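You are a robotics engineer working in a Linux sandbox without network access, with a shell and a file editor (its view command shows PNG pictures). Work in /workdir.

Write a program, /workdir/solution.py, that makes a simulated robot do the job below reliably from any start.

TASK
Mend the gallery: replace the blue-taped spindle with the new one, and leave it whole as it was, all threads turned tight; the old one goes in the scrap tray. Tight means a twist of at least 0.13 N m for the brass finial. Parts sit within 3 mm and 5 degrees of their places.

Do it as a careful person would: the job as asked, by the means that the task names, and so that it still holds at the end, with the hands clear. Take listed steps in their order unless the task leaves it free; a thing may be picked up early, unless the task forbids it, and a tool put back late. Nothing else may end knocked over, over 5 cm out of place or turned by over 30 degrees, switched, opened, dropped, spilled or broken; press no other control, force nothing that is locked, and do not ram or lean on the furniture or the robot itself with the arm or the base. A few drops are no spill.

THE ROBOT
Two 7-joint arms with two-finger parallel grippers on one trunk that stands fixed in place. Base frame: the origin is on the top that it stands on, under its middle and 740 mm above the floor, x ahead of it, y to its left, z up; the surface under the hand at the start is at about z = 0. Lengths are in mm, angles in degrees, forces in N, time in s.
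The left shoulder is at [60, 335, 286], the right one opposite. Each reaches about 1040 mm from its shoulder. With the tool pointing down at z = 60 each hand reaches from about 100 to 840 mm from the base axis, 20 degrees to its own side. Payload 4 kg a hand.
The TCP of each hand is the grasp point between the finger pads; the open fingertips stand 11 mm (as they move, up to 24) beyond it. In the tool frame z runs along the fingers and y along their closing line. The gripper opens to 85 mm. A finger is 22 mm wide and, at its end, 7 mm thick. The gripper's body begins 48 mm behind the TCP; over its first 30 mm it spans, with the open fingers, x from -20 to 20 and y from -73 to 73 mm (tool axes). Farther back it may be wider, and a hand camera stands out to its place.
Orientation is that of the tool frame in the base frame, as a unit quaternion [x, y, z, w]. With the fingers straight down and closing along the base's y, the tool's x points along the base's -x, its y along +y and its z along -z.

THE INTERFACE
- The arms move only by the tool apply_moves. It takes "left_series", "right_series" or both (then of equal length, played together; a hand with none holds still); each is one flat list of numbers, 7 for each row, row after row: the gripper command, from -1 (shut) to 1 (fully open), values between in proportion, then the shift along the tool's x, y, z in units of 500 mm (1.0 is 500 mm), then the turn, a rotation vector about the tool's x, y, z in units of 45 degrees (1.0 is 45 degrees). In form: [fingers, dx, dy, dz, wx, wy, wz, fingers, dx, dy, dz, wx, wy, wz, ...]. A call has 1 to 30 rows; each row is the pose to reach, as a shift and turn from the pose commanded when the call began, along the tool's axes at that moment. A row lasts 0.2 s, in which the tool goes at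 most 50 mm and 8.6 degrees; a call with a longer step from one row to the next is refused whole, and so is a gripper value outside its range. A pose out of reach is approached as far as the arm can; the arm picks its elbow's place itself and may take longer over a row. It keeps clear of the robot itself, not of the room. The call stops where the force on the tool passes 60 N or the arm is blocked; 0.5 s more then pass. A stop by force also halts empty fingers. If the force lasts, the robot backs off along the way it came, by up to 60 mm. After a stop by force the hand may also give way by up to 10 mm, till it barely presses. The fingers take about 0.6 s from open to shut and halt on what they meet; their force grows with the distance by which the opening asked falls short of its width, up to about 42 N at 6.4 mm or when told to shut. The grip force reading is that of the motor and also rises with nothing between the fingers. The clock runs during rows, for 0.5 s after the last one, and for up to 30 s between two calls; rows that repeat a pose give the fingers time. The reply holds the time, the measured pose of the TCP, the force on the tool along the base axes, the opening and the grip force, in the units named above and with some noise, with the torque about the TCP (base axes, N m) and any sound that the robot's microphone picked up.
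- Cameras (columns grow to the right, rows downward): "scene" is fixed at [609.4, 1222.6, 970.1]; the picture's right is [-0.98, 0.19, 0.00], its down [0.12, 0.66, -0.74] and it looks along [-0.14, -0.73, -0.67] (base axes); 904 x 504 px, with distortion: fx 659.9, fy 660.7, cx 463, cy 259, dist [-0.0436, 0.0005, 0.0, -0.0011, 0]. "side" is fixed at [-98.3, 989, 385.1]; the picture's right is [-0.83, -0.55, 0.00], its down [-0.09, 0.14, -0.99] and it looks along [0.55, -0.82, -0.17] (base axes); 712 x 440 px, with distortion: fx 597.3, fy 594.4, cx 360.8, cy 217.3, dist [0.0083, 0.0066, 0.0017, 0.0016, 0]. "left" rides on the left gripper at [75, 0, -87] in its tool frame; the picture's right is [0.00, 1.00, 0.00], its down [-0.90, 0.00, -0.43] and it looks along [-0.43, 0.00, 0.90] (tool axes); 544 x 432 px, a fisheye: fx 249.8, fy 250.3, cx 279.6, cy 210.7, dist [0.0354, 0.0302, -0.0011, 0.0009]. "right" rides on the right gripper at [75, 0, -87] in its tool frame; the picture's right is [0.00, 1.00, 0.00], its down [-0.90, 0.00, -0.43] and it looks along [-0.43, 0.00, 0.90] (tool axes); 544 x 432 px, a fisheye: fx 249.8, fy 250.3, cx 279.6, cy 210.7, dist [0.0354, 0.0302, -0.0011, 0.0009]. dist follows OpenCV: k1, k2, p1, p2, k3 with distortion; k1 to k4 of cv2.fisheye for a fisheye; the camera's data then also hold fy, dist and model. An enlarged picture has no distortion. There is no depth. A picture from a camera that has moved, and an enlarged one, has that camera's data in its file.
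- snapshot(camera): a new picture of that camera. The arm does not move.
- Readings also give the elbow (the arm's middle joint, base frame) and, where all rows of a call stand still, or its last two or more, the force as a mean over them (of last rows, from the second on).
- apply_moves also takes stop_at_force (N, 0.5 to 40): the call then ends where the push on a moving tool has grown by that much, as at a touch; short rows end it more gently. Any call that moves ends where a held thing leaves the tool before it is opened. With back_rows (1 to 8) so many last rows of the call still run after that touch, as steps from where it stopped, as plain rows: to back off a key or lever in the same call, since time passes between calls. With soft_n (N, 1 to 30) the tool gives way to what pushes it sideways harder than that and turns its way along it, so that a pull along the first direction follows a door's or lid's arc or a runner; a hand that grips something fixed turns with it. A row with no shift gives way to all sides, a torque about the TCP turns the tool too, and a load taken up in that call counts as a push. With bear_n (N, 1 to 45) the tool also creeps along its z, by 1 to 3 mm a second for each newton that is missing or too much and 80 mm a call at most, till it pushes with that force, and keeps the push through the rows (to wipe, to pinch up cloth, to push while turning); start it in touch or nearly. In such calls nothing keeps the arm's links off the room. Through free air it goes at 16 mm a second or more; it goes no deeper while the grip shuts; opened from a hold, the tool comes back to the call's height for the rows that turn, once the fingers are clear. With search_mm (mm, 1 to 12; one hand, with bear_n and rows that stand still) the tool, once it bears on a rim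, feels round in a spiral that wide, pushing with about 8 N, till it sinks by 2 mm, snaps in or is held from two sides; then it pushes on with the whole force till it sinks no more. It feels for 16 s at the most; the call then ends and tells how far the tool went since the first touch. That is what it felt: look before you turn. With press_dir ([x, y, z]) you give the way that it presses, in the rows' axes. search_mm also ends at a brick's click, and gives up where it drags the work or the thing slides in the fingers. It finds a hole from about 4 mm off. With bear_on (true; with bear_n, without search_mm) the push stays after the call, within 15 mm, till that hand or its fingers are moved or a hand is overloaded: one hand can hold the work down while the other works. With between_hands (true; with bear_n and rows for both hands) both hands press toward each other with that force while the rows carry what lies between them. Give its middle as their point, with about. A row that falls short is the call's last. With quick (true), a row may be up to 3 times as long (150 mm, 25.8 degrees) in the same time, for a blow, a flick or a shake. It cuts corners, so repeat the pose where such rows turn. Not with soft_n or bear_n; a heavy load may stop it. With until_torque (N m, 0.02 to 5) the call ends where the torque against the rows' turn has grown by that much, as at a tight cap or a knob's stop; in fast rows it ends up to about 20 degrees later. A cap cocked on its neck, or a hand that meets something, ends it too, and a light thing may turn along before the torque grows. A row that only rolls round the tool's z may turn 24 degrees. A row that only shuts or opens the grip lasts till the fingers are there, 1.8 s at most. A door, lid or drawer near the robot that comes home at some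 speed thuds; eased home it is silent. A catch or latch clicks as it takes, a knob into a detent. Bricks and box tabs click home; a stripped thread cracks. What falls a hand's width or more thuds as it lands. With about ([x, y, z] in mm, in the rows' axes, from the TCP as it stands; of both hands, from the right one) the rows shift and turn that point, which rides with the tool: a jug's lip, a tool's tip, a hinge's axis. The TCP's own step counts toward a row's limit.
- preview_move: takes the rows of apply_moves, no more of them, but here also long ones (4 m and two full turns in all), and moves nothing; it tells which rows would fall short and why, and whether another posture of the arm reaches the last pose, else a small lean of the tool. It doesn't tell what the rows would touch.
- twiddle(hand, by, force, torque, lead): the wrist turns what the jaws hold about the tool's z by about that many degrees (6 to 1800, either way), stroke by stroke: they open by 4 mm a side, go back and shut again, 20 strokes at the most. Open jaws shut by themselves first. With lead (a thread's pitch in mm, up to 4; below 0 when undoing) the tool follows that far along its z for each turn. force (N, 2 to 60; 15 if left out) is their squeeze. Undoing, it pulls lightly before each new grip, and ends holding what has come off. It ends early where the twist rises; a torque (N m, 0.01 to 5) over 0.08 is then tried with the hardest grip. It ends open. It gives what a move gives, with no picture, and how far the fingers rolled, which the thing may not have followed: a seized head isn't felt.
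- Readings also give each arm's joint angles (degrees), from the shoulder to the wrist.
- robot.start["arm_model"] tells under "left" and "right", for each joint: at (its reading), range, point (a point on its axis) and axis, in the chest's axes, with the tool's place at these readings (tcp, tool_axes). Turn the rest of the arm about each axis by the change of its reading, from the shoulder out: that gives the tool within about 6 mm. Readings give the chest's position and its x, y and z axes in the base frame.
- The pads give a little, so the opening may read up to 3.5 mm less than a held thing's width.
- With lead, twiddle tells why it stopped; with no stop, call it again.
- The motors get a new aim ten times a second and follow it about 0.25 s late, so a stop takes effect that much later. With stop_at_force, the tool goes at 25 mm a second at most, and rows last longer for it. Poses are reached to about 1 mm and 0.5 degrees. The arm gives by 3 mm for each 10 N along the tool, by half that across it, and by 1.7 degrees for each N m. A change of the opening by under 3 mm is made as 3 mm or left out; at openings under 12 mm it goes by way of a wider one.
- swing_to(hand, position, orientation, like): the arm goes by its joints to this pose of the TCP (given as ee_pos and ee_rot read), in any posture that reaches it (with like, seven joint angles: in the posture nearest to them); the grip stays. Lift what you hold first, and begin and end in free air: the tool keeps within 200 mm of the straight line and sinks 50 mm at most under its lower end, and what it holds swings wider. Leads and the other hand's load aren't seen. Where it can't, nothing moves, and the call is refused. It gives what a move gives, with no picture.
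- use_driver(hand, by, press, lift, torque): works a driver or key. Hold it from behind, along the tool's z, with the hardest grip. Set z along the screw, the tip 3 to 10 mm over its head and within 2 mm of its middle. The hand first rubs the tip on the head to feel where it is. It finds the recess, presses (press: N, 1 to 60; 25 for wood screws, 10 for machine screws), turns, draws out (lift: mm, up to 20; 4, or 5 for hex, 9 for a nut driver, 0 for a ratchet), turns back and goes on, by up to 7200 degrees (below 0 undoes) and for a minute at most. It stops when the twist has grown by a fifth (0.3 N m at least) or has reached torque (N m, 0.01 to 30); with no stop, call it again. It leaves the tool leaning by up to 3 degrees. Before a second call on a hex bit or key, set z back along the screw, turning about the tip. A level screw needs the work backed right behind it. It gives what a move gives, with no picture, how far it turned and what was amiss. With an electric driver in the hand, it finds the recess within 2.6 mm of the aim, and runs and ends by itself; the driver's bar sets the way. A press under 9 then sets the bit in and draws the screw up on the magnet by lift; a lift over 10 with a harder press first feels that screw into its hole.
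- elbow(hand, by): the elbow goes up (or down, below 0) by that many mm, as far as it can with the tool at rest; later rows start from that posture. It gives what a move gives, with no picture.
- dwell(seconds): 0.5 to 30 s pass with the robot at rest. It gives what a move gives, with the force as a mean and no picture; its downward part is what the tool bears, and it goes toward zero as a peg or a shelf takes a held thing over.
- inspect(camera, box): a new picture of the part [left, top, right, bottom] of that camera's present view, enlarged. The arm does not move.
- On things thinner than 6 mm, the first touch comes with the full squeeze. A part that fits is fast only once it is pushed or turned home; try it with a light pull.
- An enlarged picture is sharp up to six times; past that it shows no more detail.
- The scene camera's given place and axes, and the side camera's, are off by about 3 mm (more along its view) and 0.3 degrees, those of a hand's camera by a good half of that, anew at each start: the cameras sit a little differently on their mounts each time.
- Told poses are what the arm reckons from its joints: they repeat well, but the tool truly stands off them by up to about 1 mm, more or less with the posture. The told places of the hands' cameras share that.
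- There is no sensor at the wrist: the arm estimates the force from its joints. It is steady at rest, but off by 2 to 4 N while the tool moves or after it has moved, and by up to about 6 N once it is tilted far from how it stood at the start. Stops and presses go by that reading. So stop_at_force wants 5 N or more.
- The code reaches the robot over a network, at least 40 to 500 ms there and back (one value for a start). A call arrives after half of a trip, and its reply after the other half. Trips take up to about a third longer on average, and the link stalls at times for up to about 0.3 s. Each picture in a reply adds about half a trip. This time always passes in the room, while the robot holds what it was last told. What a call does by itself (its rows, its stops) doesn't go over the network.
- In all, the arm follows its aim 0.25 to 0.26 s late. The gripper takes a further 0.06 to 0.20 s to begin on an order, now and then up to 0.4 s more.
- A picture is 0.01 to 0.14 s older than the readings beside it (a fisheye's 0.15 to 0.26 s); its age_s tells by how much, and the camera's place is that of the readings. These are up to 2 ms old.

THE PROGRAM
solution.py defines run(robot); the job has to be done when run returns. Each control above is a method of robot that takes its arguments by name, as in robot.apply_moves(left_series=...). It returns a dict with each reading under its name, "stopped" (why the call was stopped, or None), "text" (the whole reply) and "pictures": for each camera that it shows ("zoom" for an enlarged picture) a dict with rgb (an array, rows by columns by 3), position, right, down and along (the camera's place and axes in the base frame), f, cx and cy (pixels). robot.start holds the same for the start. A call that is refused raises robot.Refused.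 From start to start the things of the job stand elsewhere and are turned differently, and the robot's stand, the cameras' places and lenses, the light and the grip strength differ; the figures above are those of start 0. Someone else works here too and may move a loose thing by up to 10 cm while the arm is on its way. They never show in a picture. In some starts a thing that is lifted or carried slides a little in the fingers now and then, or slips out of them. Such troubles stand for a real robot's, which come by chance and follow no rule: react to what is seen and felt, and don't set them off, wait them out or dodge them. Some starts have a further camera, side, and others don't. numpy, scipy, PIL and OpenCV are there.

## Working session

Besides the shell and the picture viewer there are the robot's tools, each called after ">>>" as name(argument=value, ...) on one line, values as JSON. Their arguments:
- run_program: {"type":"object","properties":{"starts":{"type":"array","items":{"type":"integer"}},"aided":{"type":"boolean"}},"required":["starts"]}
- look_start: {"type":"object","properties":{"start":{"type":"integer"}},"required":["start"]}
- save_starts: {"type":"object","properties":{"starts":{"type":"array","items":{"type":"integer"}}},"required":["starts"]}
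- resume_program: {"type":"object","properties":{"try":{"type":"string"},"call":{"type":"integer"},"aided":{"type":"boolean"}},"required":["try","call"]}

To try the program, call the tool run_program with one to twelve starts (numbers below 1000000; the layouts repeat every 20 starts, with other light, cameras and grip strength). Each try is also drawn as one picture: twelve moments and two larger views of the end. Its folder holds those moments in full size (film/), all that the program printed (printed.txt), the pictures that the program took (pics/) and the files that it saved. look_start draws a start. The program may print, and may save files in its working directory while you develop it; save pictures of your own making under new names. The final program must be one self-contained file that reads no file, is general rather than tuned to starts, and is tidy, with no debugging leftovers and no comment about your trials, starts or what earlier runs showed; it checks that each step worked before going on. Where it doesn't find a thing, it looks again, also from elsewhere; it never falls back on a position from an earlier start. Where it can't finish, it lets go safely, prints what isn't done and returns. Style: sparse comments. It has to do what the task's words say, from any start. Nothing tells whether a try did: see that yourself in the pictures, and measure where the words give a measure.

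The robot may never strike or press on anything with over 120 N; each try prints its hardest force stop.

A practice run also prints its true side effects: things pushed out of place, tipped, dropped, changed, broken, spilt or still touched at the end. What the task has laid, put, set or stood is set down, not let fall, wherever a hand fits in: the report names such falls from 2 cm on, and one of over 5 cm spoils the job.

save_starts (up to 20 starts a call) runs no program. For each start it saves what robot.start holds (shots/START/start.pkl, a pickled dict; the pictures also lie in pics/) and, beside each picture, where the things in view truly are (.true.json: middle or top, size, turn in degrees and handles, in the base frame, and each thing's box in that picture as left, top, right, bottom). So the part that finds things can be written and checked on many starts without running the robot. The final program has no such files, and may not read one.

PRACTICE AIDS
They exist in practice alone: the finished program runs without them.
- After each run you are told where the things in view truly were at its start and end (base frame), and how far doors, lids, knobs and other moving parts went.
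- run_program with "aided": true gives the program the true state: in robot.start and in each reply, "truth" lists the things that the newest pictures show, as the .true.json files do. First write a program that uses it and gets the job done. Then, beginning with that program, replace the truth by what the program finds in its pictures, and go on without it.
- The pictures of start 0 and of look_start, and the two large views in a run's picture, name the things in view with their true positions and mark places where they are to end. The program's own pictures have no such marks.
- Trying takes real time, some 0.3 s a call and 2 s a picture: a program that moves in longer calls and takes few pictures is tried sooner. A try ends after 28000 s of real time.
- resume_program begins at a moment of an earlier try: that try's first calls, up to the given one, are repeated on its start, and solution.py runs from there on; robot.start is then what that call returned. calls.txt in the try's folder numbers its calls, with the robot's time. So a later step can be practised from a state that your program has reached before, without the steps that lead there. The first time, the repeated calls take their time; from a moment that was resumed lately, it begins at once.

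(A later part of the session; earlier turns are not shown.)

View /workdir/pics/m.png

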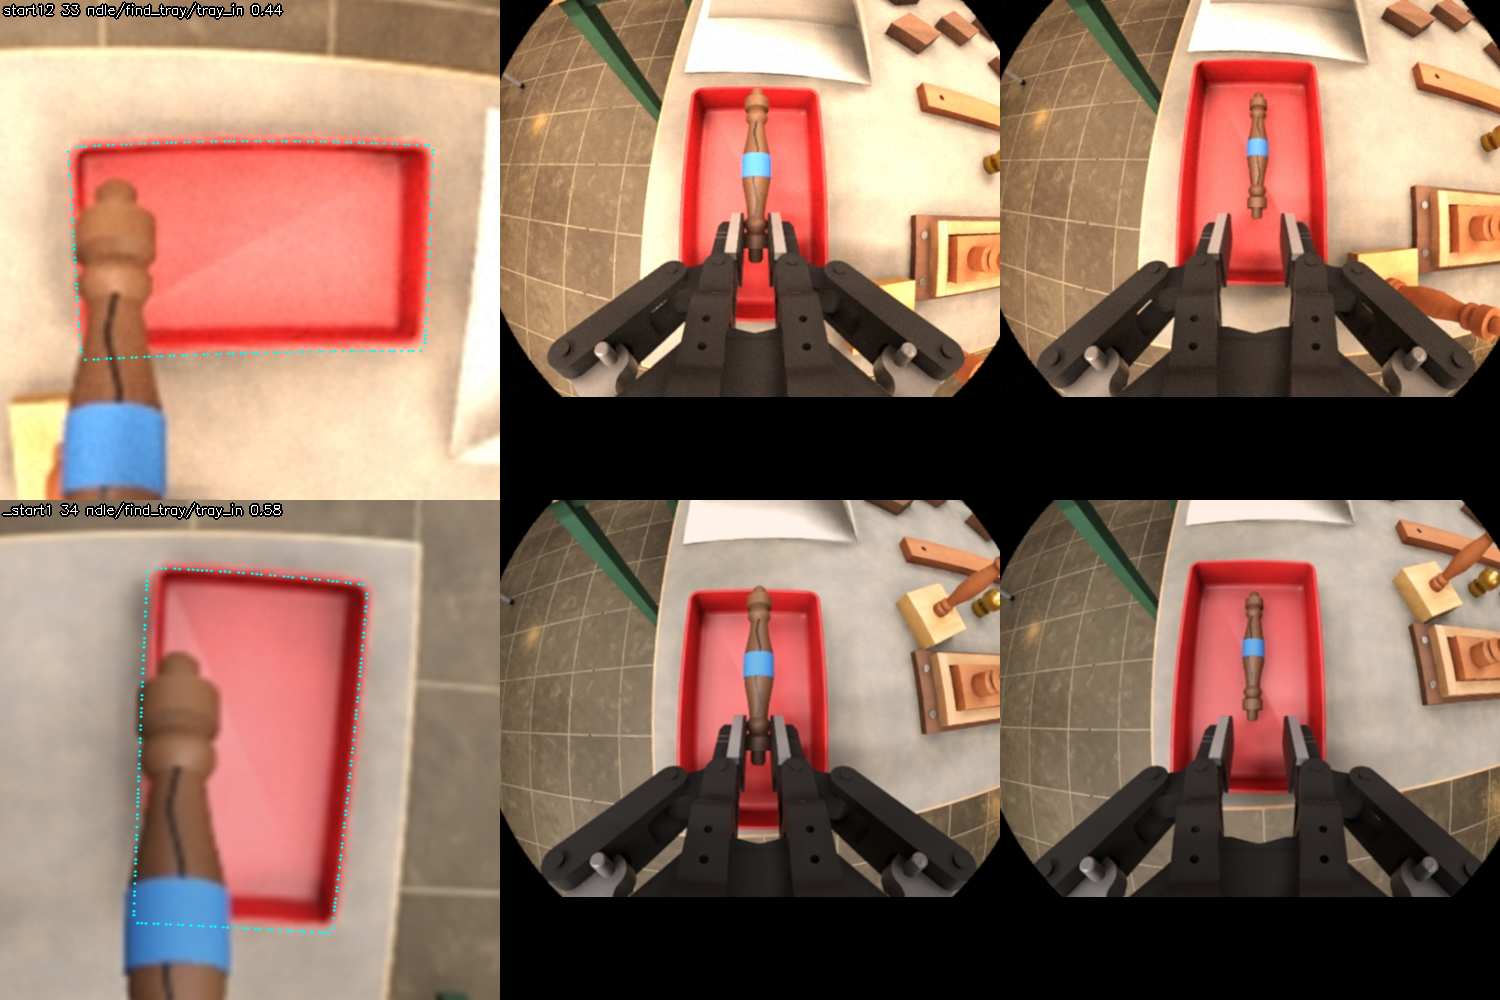

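```bash
cd /workdir && wc -l src/*.py && cat src/a_geom.py src/b_shapes.py
```

```text
   62 src/a_geom.py
   97 src/b_shapes.py
  241 src/c_vision.py
  118 src/d_arm.py
  485 src/e_job.py
   48 src/z_debug.py
 1051 total
"""Replace the blue-taped spindle of the gallery, with the left arm and its camera."""
import math
from collections import namedtuple

import cv2
import numpy as np
from scipy.optimize import least_squares
from scipy.spatial.transform import Rotation

X, Y, UP = np.eye(3)
Pose = namedtuple('Pose', 'p R')


class Trouble(Exception):
    """A step did not work."""


def vec(*values):
    return np.array(values, float)


def unit(v):
    return v / (np.linalg.norm(v, axis=-1, keepdims=True) + 1e-12)


def spin(rotvec):
    return Rotation.from_rotvec(rotvec, degrees=True).as_matrix()


def rotvec(R):
    return Rotation.from_matrix(R).as_rotvec(degrees=True)


def azimuth(v):
    return math.degrees(math.atan2(v[1], v[0]))


def at_height(p, z):
    return vec(p[0], p[1], z)


def upright(p, yaw=0.0):
    return Pose(np.array(p, float), spin(UP * yaw))


def compose(a, b):
    return Pose(a.p + a.R @ b.p, a.R @ b.R)


def inverse(a):
    return Pose(-a.R.T @ a.p, a.R.T)


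def down(yaw, lean=0.0):
    """Tool pointing down, its camera toward `yaw`, its body leaning that way by `lean`."""
    return spin(UP * yaw) @ np.diag([1.0, -1.0, -1.0]) @ spin(-Y * lean)


def heading(R):
    q = Rotation.from_matrix(R @ down(0).T).as_quat()
    return (math.degrees(2 * math.atan2(q[2], q[3])) + 175) % 360 - 175


# ---------------------------------------------------------------- shapes

class Lathe:
    """A turned part, given by (z, radius) corners from foot to top."""

    def __init__(self, *corners):
        self.corners = np.array(corners, float)
        self.length = self.corners[-1, 0]
        line = np.vstack([[self.corners[0, 0], 0], self.corners, [self.length, 0]])
        rows, before = [], None
        for a, b in zip(line, line[1:]):
            slope = math.atan2(a[1] - b[1], b[0] - a[0])
            if before is not None:
                rows += [(*a, s) for s in np.linspace(before, slope, 6)]
            rows += [(*c, slope) for c in np.linspace(a, b, 2 + int(np.linalg.norm(b - a)))]
            before = slope
        z, r, slope = np.array(rows).T[:, :, None]
        around = np.linspace(0, 2 * np.pi, 73)[None]
        cos, sin, one = np.cos(around), np.sin(around), np.ones_like(around)
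        self.skin = np.stack([r * cos, r * sin, z * one], -1)
        self.normals = np.stack([np.cos(slope) * cos, np.cos(slope) * sin, np.sin(slope) * one], -1)

    def contains(self, points):
        radius = np.interp(points[..., 2], *self.corners.T, left=0, right=0)
        return np.hypot(points[..., 0], points[..., 1]) < radius

    def outline(self, eye):
        """Points of the silhouette seen from `eye`, and its tangents there."""
        facing = np.sum((eye - self.skin) * self.normals, -1)
        both = np.concatenate([self.skin, self.normals], -1)
        found = []
        for f, g in ((facing, both), (facing.T, both.swapaxes(0, 1))):
            flips = f[:-1] * f[1:] < 0
            share = (f[:-1][flips] / (f[:-1][flips] - f[1:][flips]))[:, None]
            found.append(g[:-1][flips] * (1 - share) + g[1:][flips] * share)
        points, normals = np.hsplit(np.vstack(found), 2)
        keep = np.unique(np.round(points / 0.8), axis=0, return_index=True)[1]
        points, normals, rays = points[keep], unit(normals[keep]), unit(points[keep] - eye)
        along = np.arange(-self.length, self.length, 0.7)[:, None, None]
        free = ~self.contains(points + 0.4 * normals + along * rays).any(0)
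        return points[free], np.cross(normals, rays)[free]


class Edges:
    """Fixed edges: points with their tangents."""

    def __init__(self, points, tangents):
        self.points, self.tangents = points, tangents

    def outline(self, eye):
        return self.points, self.tangents


class Group:
    def __init__(self, *members):
        self.members = members

    def outline(self, eye):
        return [np.vstack(part) for part in zip(*[member.outline(eye) for member in self.members])]


def circle(centre, radius):
    angles = np.linspace(0, 2 * np.pi, 40, endpoint=False)
    out = np.outer(np.cos(angles), X) + np.outer(np.sin(angles), Y)
    return Edges(np.add(centre, radius * out), np.cross(UP, out))


def line(a, b):
    points = np.linspace(a, b, int(math.dist(a, b) / 2))[1:-1]
    return Edges(points, 0 * points + unit(np.subtract(b, a)))


def rectangle(length, width, z):
    corners = [(x * length / 2, y * width / 2, z) for x, y in ((1, 1), (-1, 1), (-1, -1), (1, -1), (1, 1))]
    return Group(*map(line, corners, corners[1:]))


POST_X = 112.0
SLOTS = (-66.0, -22.0, 22.0, 66.0)
BASE_TOP, POST_TOP, RAIL_TOP, STUD_TOP = 31.0, 121.0, 135.0, 144.0
TENON, SPINDLE_FOOT, BLOCK_FOOT = 8.0, 23.0, 14.0
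BALL = 26.0 * UP
THREAD_TURNS, PITCH = 6, 1.0

FINIAL = Lathe((0, 11), (11, 11), (11.01, 6), (14, 6), (18, 11.5), (22, 13), (30, 13), (36, 9.7), (40, 2.8))
SPINDLE = Lathe((0, 3), (1, 4), (8, 4), (8.01, 7.5), (15, 7.5), (17, 5), (20.3, 6.8), (21.7, 6.8), (25, 4.9),
                (33.5, 5.9), (43.5, 7.9), (61.5, 7.9), (72, 5.9), (80.2, 4.9), (83.5, 6.8), (85, 6.8),
                (88.2, 5), (90.3, 7.5), (98, 7.5), (98.01, 4), (105, 4), (106, 3))
POST = Group(Lathe((0, 2.9), (22, 2.9), (23, 2)), circle((0, 0, 0), 11))
STUD_END = Group(Lathe((14, 2.9), (22, 2.9), (23, 2)), circle((0, 0, 23), 2))
RAIL_HOLE = circle((POST_X, 0, 14), 3.5)
RAIL = Group(rectangle(270, 30, 14), RAIL_HOLE, circle((-POST_X, 0, 14), 3.5))
RAIL_FRONT = Group(RAIL_HOLE, *[line((28, y, 14), (135, y, 14)) for y in (-15, 15)])
SOCKET = circle((0, 0, 0), 4.4)
TRAY = rectangle(170, 100, 35)
```

```bash
cd /workdir && cat src/c_vision.py src/d_arm.py
```

```text
# ---------------------------------------------------------------- vision

class View:
    """A picture of the hand's camera; `mount` corrects the camera's told place and axes."""

    def __init__(self, picture, mount):
        self.lens = picture
        self.rgb = cv2.GaussianBlur(picture['rgb'].astype(np.float32), (0, 0), 0.8)
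        axes = np.column_stack([picture[k] for k in ('right', 'down', 'along')])
        self.told = Pose(np.array(picture['position'], float), Rotation.from_matrix(axes).as_matrix())
        self.remount(mount)

    def remount(self, mount):
        self.eye, self.axes = compose(self.told, Pose(mount[:3], spin(mount[3:])))
        return self

    def project(self, points):
        lens = self.lens
        x, y, z = np.moveaxis((points - self.eye) @ self.axes, -1, 0)
        if lens.get('model') == 'fisheye':
            r = np.hypot(x, y) + 1e-9
            angle = np.arctan2(r, z)
            scale = angle * np.polyval([*lens['dist'][::-1], 1], angle ** 2) / r
        else:
            scale = 1 / np.maximum(z, 1e-3)
        return np.stack([lens['cx'] + lens['f'] * x * scale,
                         lens['cy'] + lens.get('fy', lens['f']) * y * scale], -1)

    def inside(self, pixels, margin=3):
        size = np.array(self.rgb.shape[1::-1])
        return ((pixels > margin) & (pixels < size - 1 - margin)).all(-1)

    def sample(self, pixels, image=None):
        image = self.rgb if image is None else image
        flat = pixels.reshape(-1, 2).astype(np.float32)
        rows = np.resize(flat, (len(flat) // 1024 + 1, 1024, 2))
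        values = cv2.remap(image, rows, None, cv2.INTER_LINEAR, borderMode=cv2.BORDER_REPLICATE)
        return values.reshape(-1, *image.shape[2:])[:len(flat)].reshape(*pixels.shape[:-1], *image.shape[2:])

    def pixel_size(self, point):
        return np.linalg.norm(point - self.eye) / self.lens['f']

    def outline(self, shape, pose):
        """The shape's edge points in its own frame, their pixels and their normals in the picture."""
        local, tangents = shape.outline(pose.R.T @ (self.eye - pose.p))
        points = pose.p + local @ pose.R.T
        pixels = self.project(points)
        across = unit((self.project(points + 0.1 * tangents @ pose.R.T) - pixels)[:, ::-1] * [1, -1])
        seen = np.flatnonzero(self.inside(pixels))
        cell = max(2.0, 0.8 / self.pixel_size(pose.p))
        keep = seen[np.unique(np.round(pixels[seen] / cell), axis=0, return_index=True)[1]]
        return local[keep], pixels[keep], across[keep]

    def contrast(self, pixels, across):
        step = self.sample(pixels + 1.2 * across) - self.sample(pixels - 1.2 * across)
        return np.linalg.norm(step, axis=-1)

    def edges(self, pixels, across, reach):
        """Offset and strength of the plainest edge within `reach` pixels of each point."""
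        offsets = np.arange(-math.ceil(2 * reach) - 1, math.ceil(2 * reach) + 2) / 2
        lines = pixels[:, None] + offsets[:, None] * across[:, None]
        side = across[:, None, ::-1] * [1, -1]
        strength = sum(self.contrast(lines + k * side, across[:, None]) for k in (-1.5, 0, 1.5)) / 3
        a, b, c = strength[:, :-2], strength[:, 1:-1], strength[:, 2:]
        peaks = np.where((b >= a) & (b > c), b, 0)
        best = np.argmax(peaks * np.exp(-0.5 * (offsets[1:-1] / reach) ** 2), 1)
        pick = np.arange(len(best)), best
        fine = (a - c)[pick] / np.minimum((a - 2 * b + c)[pick], -1e-6) / 4
        return offsets[1:-1][best] + np.clip(fine, -0.25, 0.25), peaks[pick]


def sweep(views, shape, pose, reach):
    """The level shift within `reach` mm at which the outline lies best on edges."""
    step = max(reach / 24, 0.8 * min(v.pixel_size(pose.p) for v in views))
    run = np.arange(-math.ceil(reach / step), math.ceil(reach / step) + 1) * step
    shifts = np.stack(np.meshgrid(run, run, 0), -1).reshape(-1, 3)
    score = np.zeros(len(shifts))
    for view in views:
        local, _, across = view.outline(shape, pose)
        if len(local):
            pixels = view.project(pose.p + local @ pose.R.T + shifts[:, None])
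            wide = across * max(1.0, 0.6 * step / view.pixel_size(pose.p))
            score += np.tanh(view.contrast(pixels, wide) / 40).sum(1)
    return Pose(pose.p + shifts[np.argmax(score)], pose.R)


def fit(views, shape, pose, give, reach=1.5, prior=None):
    """Fit a shape to the edges in the views.

    `give` says how far it may be from the prior, along and about its own axes (mm, degrees).
    Returns the pose and the share of the outline that lies on an edge.
    """
    give = np.array(give, float)
    free = give > 0
    prior = prior or pose
    start = compose(inverse(prior), pose)
    state = np.concatenate([start.p, rotvec(start.R)])

    def posed(values):
        state[free] = values
        return compose(prior, Pose(state[:3].copy(), spin(state[3:])))

    def misfit(values):
        p, R = posed(values)
        parts = [values / give[free]]
        for view, local, found, across, weight in matches:
            off = np.sum((view.project(p + local @ R.T) - found) * across, -1)
            parts.append(weight * np.arcsinh(off * view.pixel_size(p) / 0.12))
        return np.concatenate(parts)

    for width in (reach, reach / 2, 0.5, 0.4):
        matches, hits = [], []
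        for view in views:
            local, pixels, across = view.outline(shape, pose)
            if len(local):
                size = view.pixel_size(pose.p)
                offset, strength = view.edges(pixels, across, max(2.0, width / size))
                weight = 0.5 * np.clip((strength - 6) / 20, 0, 1)
                matches.append((view, local, pixels + offset[:, None] * across, across, weight))
                hits.append((strength > 10) & (np.abs(offset) < max(0.9, 0.3 / size)))
        if not matches:
            return pose, 0.0
        pose = posed(least_squares(misfit, state[free].copy(), max_nfev=15).x)
    return pose, float(np.concatenate(hits).mean())


def tints(rgb):
    """Redness (red over green) and yellowness (green over blue), as logarithms."""
    return -np.diff(np.log(rgb + 4), axis=-1)


def grey_of(view):
    found = tints(view.rgb)[(view.rgb.min(-1) > 70) & (view.rgb.max(-1) < 250)]
    grey = np.median(found, 0)
    for _ in range(4):
        grey = np.median(found[np.abs(found - grey).max(1) < 0.08], 0)
    return grey


def material(view, grey, name):
    red, yellow = np.moveaxis(tints(view.rgb) - grey, -1, 0)
    found = {'brass': (yellow > 0.4) & (yellow > red + 0.15) & (red > -0.1),
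             'spindle': (red > 0.28) & (yellow > 0.14) & (yellow < red + 0.15),
             'tape': (red + yellow < -0.5) & (yellow < -0.2),
             'tray': (red > 0.45) & (yellow < 0.1)}[name]
    return (found & (view.rgb.max(-1) > 45)).astype(np.float32)


class Plan:
    """A map of the bench on which pictures are laid out at a given height."""
    STEP = 2.0

    def __init__(self):
        xs, ys = np.arange(80, 860, self.STEP), np.arange(-100, 640, self.STEP)
        self.points = np.stack(np.meshgrid(xs, ys, 0.0, indexing='ij'), -1)[:, :, 0]

    def lay(self, view, image, z):
        pixels = view.project(self.points + z * UP)
        values = view.sample(pixels, image)
        values[~view.inside(pixels)] = 0
        return values

    def at(self, image, points):
        cells = np.round((points - self.points[0, 0])[..., :2] / self.STEP).astype(int)
        cells = np.clip(cells, 0, np.array(image.shape[:2]) - 1)
        return image[cells[..., 0], cells[..., 1]]

    def disc(self, radius):
        size = 2 * round(radius / self.STEP) + 1
        return cv2.getStructuringElement(cv2.MORPH_ELLIPSE, (size, size))

    def mean(self, image, radius):
        disc = self.disc(radius).astype(np.float32)
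        return cv2.filter2D(image, -1, disc / disc.sum())

    def peaks(self, score, least, apart=20):
        score = cv2.GaussianBlur(score, (0, 0), 1.0)
        tops = (score >= cv2.dilate(score, self.disc(apart))) & (score > least)
        return list(self.points[tops][np.argsort(-score[tops])])

    def blobs(self, mask, close):
        mask = cv2.morphologyEx((mask > 0.5).astype(np.uint8), cv2.MORPH_CLOSE, self.disc(close))
        count, labels = cv2.connectedComponents(mask)
        return sorted((self.points[labels == k] for k in range(1, count)), key=len, reverse=True)


PLAN = Plan()


def brass_balls(view, grey, z):
    brass = PLAN.lay(view, material(view, grey, 'brass'), z)
    return PLAN.peaks(1.5 * PLAN.mean(brass, 13) - 1.5 * PLAN.mean(brass, 26), 0.3)


def frame_between(near, far):
    return upright(at_height((near + far) / 2, 0), azimuth(far - near))


def gallery_in(view, grey):
    balls = []
    for spot in brass_balls(view, grey, RAIL_TOP + BALL[2])[:6]:
        guess = sweep([view], FINIAL, upright(at_height(spot, RAIL_TOP)), 10)
        pose, share = fit([view], FINIAL, guess, (5, 5, 0, 0, 0, 0))
        balls.append((pose.p, share))
    pairs = [(s + t, a, b) for a, s in balls for b, t in balls
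             if a[0] < b[0] and abs(np.linalg.norm(a - b) - 2 * POST_X) < 8 and min(s, t) > 0.45]
    return frame_between(*max(pairs, key=lambda pair: pair[0])[1:]) if pairs else None


def tray_in(view, grey):
    for points in PLAN.blobs(PLAN.lay(view, material(view, grey, 'tray'), 35), 4)[:2]:
        centre, size, angle = cv2.minAreaRect(points[:, :2].astype(np.float32))
        if 150 < max(size) < 195 and 85 < min(size) < 125:
            guess = upright(vec(*centre, 0), angle + 90 * (size[0] < size[1]))
            pose, share = fit([view], TRAY, sweep([view], TRAY, guess, 10), (5, 5, 0, 0, 0, 4), reach=4)
            if share > 0.4:
                return pose
    return None


def standing_spindles(views, grey, foot):
    """Places where a slim upright thing of the spindles' wood shows in all the views."""
    scores = []
    for view in views:
        wood = material(view, grey, 'spindle')
        column = np.mean([PLAN.lay(view, wood, foot + z) for z in range(12, 100, 12)], 0)
        scores.append(1.5 * PLAN.mean(column, 4) - 1.2 * PLAN.mean(column, 20))
    return PLAN.peaks(np.mean(scores, 0).astype(np.float32), 0.3)


def clearance_in(views, table):
    """For each place on the plan, the distance to the nearest spot not seen as bare bench."""
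    bare = np.zeros(PLAN.points.shape[:2], bool)
    for view in views:
        off = np.abs(tints(view.rgb) - tints(table)).max(-1)
        like = (off < 0.11) & (view.rgb.mean(-1) > 0.68 * table.mean())
        bare |= PLAN.lay(view, like.astype(np.float32), 0) > 0.5
    bare = cv2.medianBlur(bare.astype(np.uint8), 5)
    return cv2.distanceTransform(bare, cv2.DIST_L2, 5) * PLAN.STEP


# ---------------------------------------------------------------- arm

class Lost(Trouble):
    """The held part is no longer between the fingers."""


class Arm:
    def __init__(self, robot, side):
        self.robot, self.side, self.reply = robot, side, robot.start
        self.aim, self.gap = self.pose, self.width
        self.load_width = None
        self.shoulder = np.add(robot.start['chest position'], robot.start['arm_model'][side]['point'][1])

    def reading(self, name):
        return np.array(self.reply[f'{self.side}_{name}'], float)

    @property
    def pose(self):
        return Pose(self.reading('ee_pos'), Rotation.from_quat(self.reading('ee_rot')).as_matrix())

    @property
    def width(self):
        return float(self.reading('width'))

    def has_room(self, pose, margin=0.0):
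        """Whether the elbow can fold far enough for this pose of the tool."""
        return np.linalg.norm(pose.p - 309.5 * pose.R[:, 2] - self.shoulder) > 246 + margin

    def play(self, steps, **options):
        """Run (gap, pose) rows. True if a touch that was asked for ended them."""
        for k in range(0, len(steps), 30):
            rows, start = [], self.aim
            for self.gap, self.aim in steps[k:k + 30]:
                shift, turn = compose(inverse(start), self.aim)
                rows += [min(self.gap / 42.5 - 1, 1), *(shift / 500), *(rotvec(turn) / 45)]
            self.reply = self.robot.apply_moves(**{f'{self.side}_series': list(map(float, rows))}, **options)
            stopped = self.reply['stopped']
            if stopped and "row's line" in stopped:
                way = unit(self.aim.p - start.p)
                self.aim = Pose(start.p + way * (way @ (self.pose.p - start.p)), self.aim.R)
            elif stopped:
                self.aim = self.pose
            if self.load_width and (self.width < self.load_width - 4 or 'left the' in (stopped or '')):
                self.load_width = None
                raise Lost('a part slipped out of the fingers')
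            if stopped and 'stop_at_force' not in options:
                raise Trouble(stopped)
            if stopped:
                return True
        return False

    def leg(self, a, b, gap, step):
        yaws = heading(a.R), heading(b.R)
        leans = [rotvec(down(yaw).T @ end.R) for end, yaw in zip((a, b), yaws)]
        swing = abs(yaws[1] - yaws[0]) + np.linalg.norm(leans[1] - leans[0])
        count = max(1, math.ceil(np.linalg.norm(b.p - a.p) / step), math.ceil(swing / 8.4))
        return [(gap, Pose(a.p + (b.p - a.p) * t,
                           down(yaws[0] + (yaws[1] - yaws[0]) * t) @ spin(leans[0] + (leans[1] - leans[0]) * t)))
                for t in np.arange(1, count + 1) / count]

    def go(self, *targets, gap=None, step=40, **options):
        """Move through poses or points."""
        steps, here = [], self.aim
        for target in targets:
            there = target if isinstance(target, Pose) else Pose(target, here.R)
            steps += self.leg(here, there, self.gap if gap is None else gap, step)
            here = there
        return self.play(steps + steps[-1:] * (not options), **options)

    def travel(self, pose, height, gap=None):
        """Go to a pose by way of at least that height."""
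        z = max(height, pose.p[2])
        way = [at_height(self.aim.p, z)] if self.aim.p[2] < z - 1 else []
        way.append(Pose(at_height(pose.p, z), pose.R))
        self.go(*way, *[pose] * bool(z > pose.p[2]), gap=gap)

    def settle(self, pose, marks=np.zeros((1, 3)), slack=0.45):
        """Go to a pose. The joints stick, so come at it anew until the tool's `marks` are over their places."""
        self.go(pose)
        for k in range(9):
            now = self.pose
            off = now.p - pose.p + marks @ (now.R - pose.R).T
            if np.linalg.norm(off[:, :2], axis=1).max() < slack + 0.03 * k:
                break
            self.aim = Pose(pose.p + 0.4 * (now.p - pose.p), spin(0.4 * rotvec(now.R @ pose.R.T)) @ pose.R)
            away = Pose(pose.p + 1.8 * vec(math.cos(2.4 * k), math.sin(2.4 * k), 1), spin(UP * (-1) ** k) @ pose.R)
            self.play([(self.gap, there) for there in (away, away, pose, pose)])

    def feel(self, shift, force=6):
        """Move slowly until something is touched."""
        return self.go(self.aim.p + shift, step=3, stop_at_force=force)

    def grip(self, gap):
        self.play([(gap, self.aim)])

    def take(self, width, name):
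        self.grip(0)
        if not width - 4 < self.width < width + 2:
            raise Trouble(f'the {name} is not between the fingers')
        self.load_width = self.width

    def release(self, gap):
        self.load_width = None
        self.grip(gap)

    def roll_rows(self, start, by, gap):
        count = math.ceil(abs(by) / 23.5)
        return [(gap, Pose(start.p, start.R @ spin(UP * by * k / count))) for k in range(1, count + 1)]

    def stroke(self, start, by, gap, free_gap, shift):
        """Open, roll back to `start`, grip, shift and roll by that many degrees (clockwise from above)."""
        back = heading(self.aim.R) - heading(start.R)
        rows = [(free_gap, self.aim)] + self.roll_rows(self.aim, back, free_gap)
        moved = Pose(start.p + shift, start.R)
        rows += [(free_gap, start), (gap, start), (gap, moved)] + self.roll_rows(moved, by, gap)
        self.play(rows)
```

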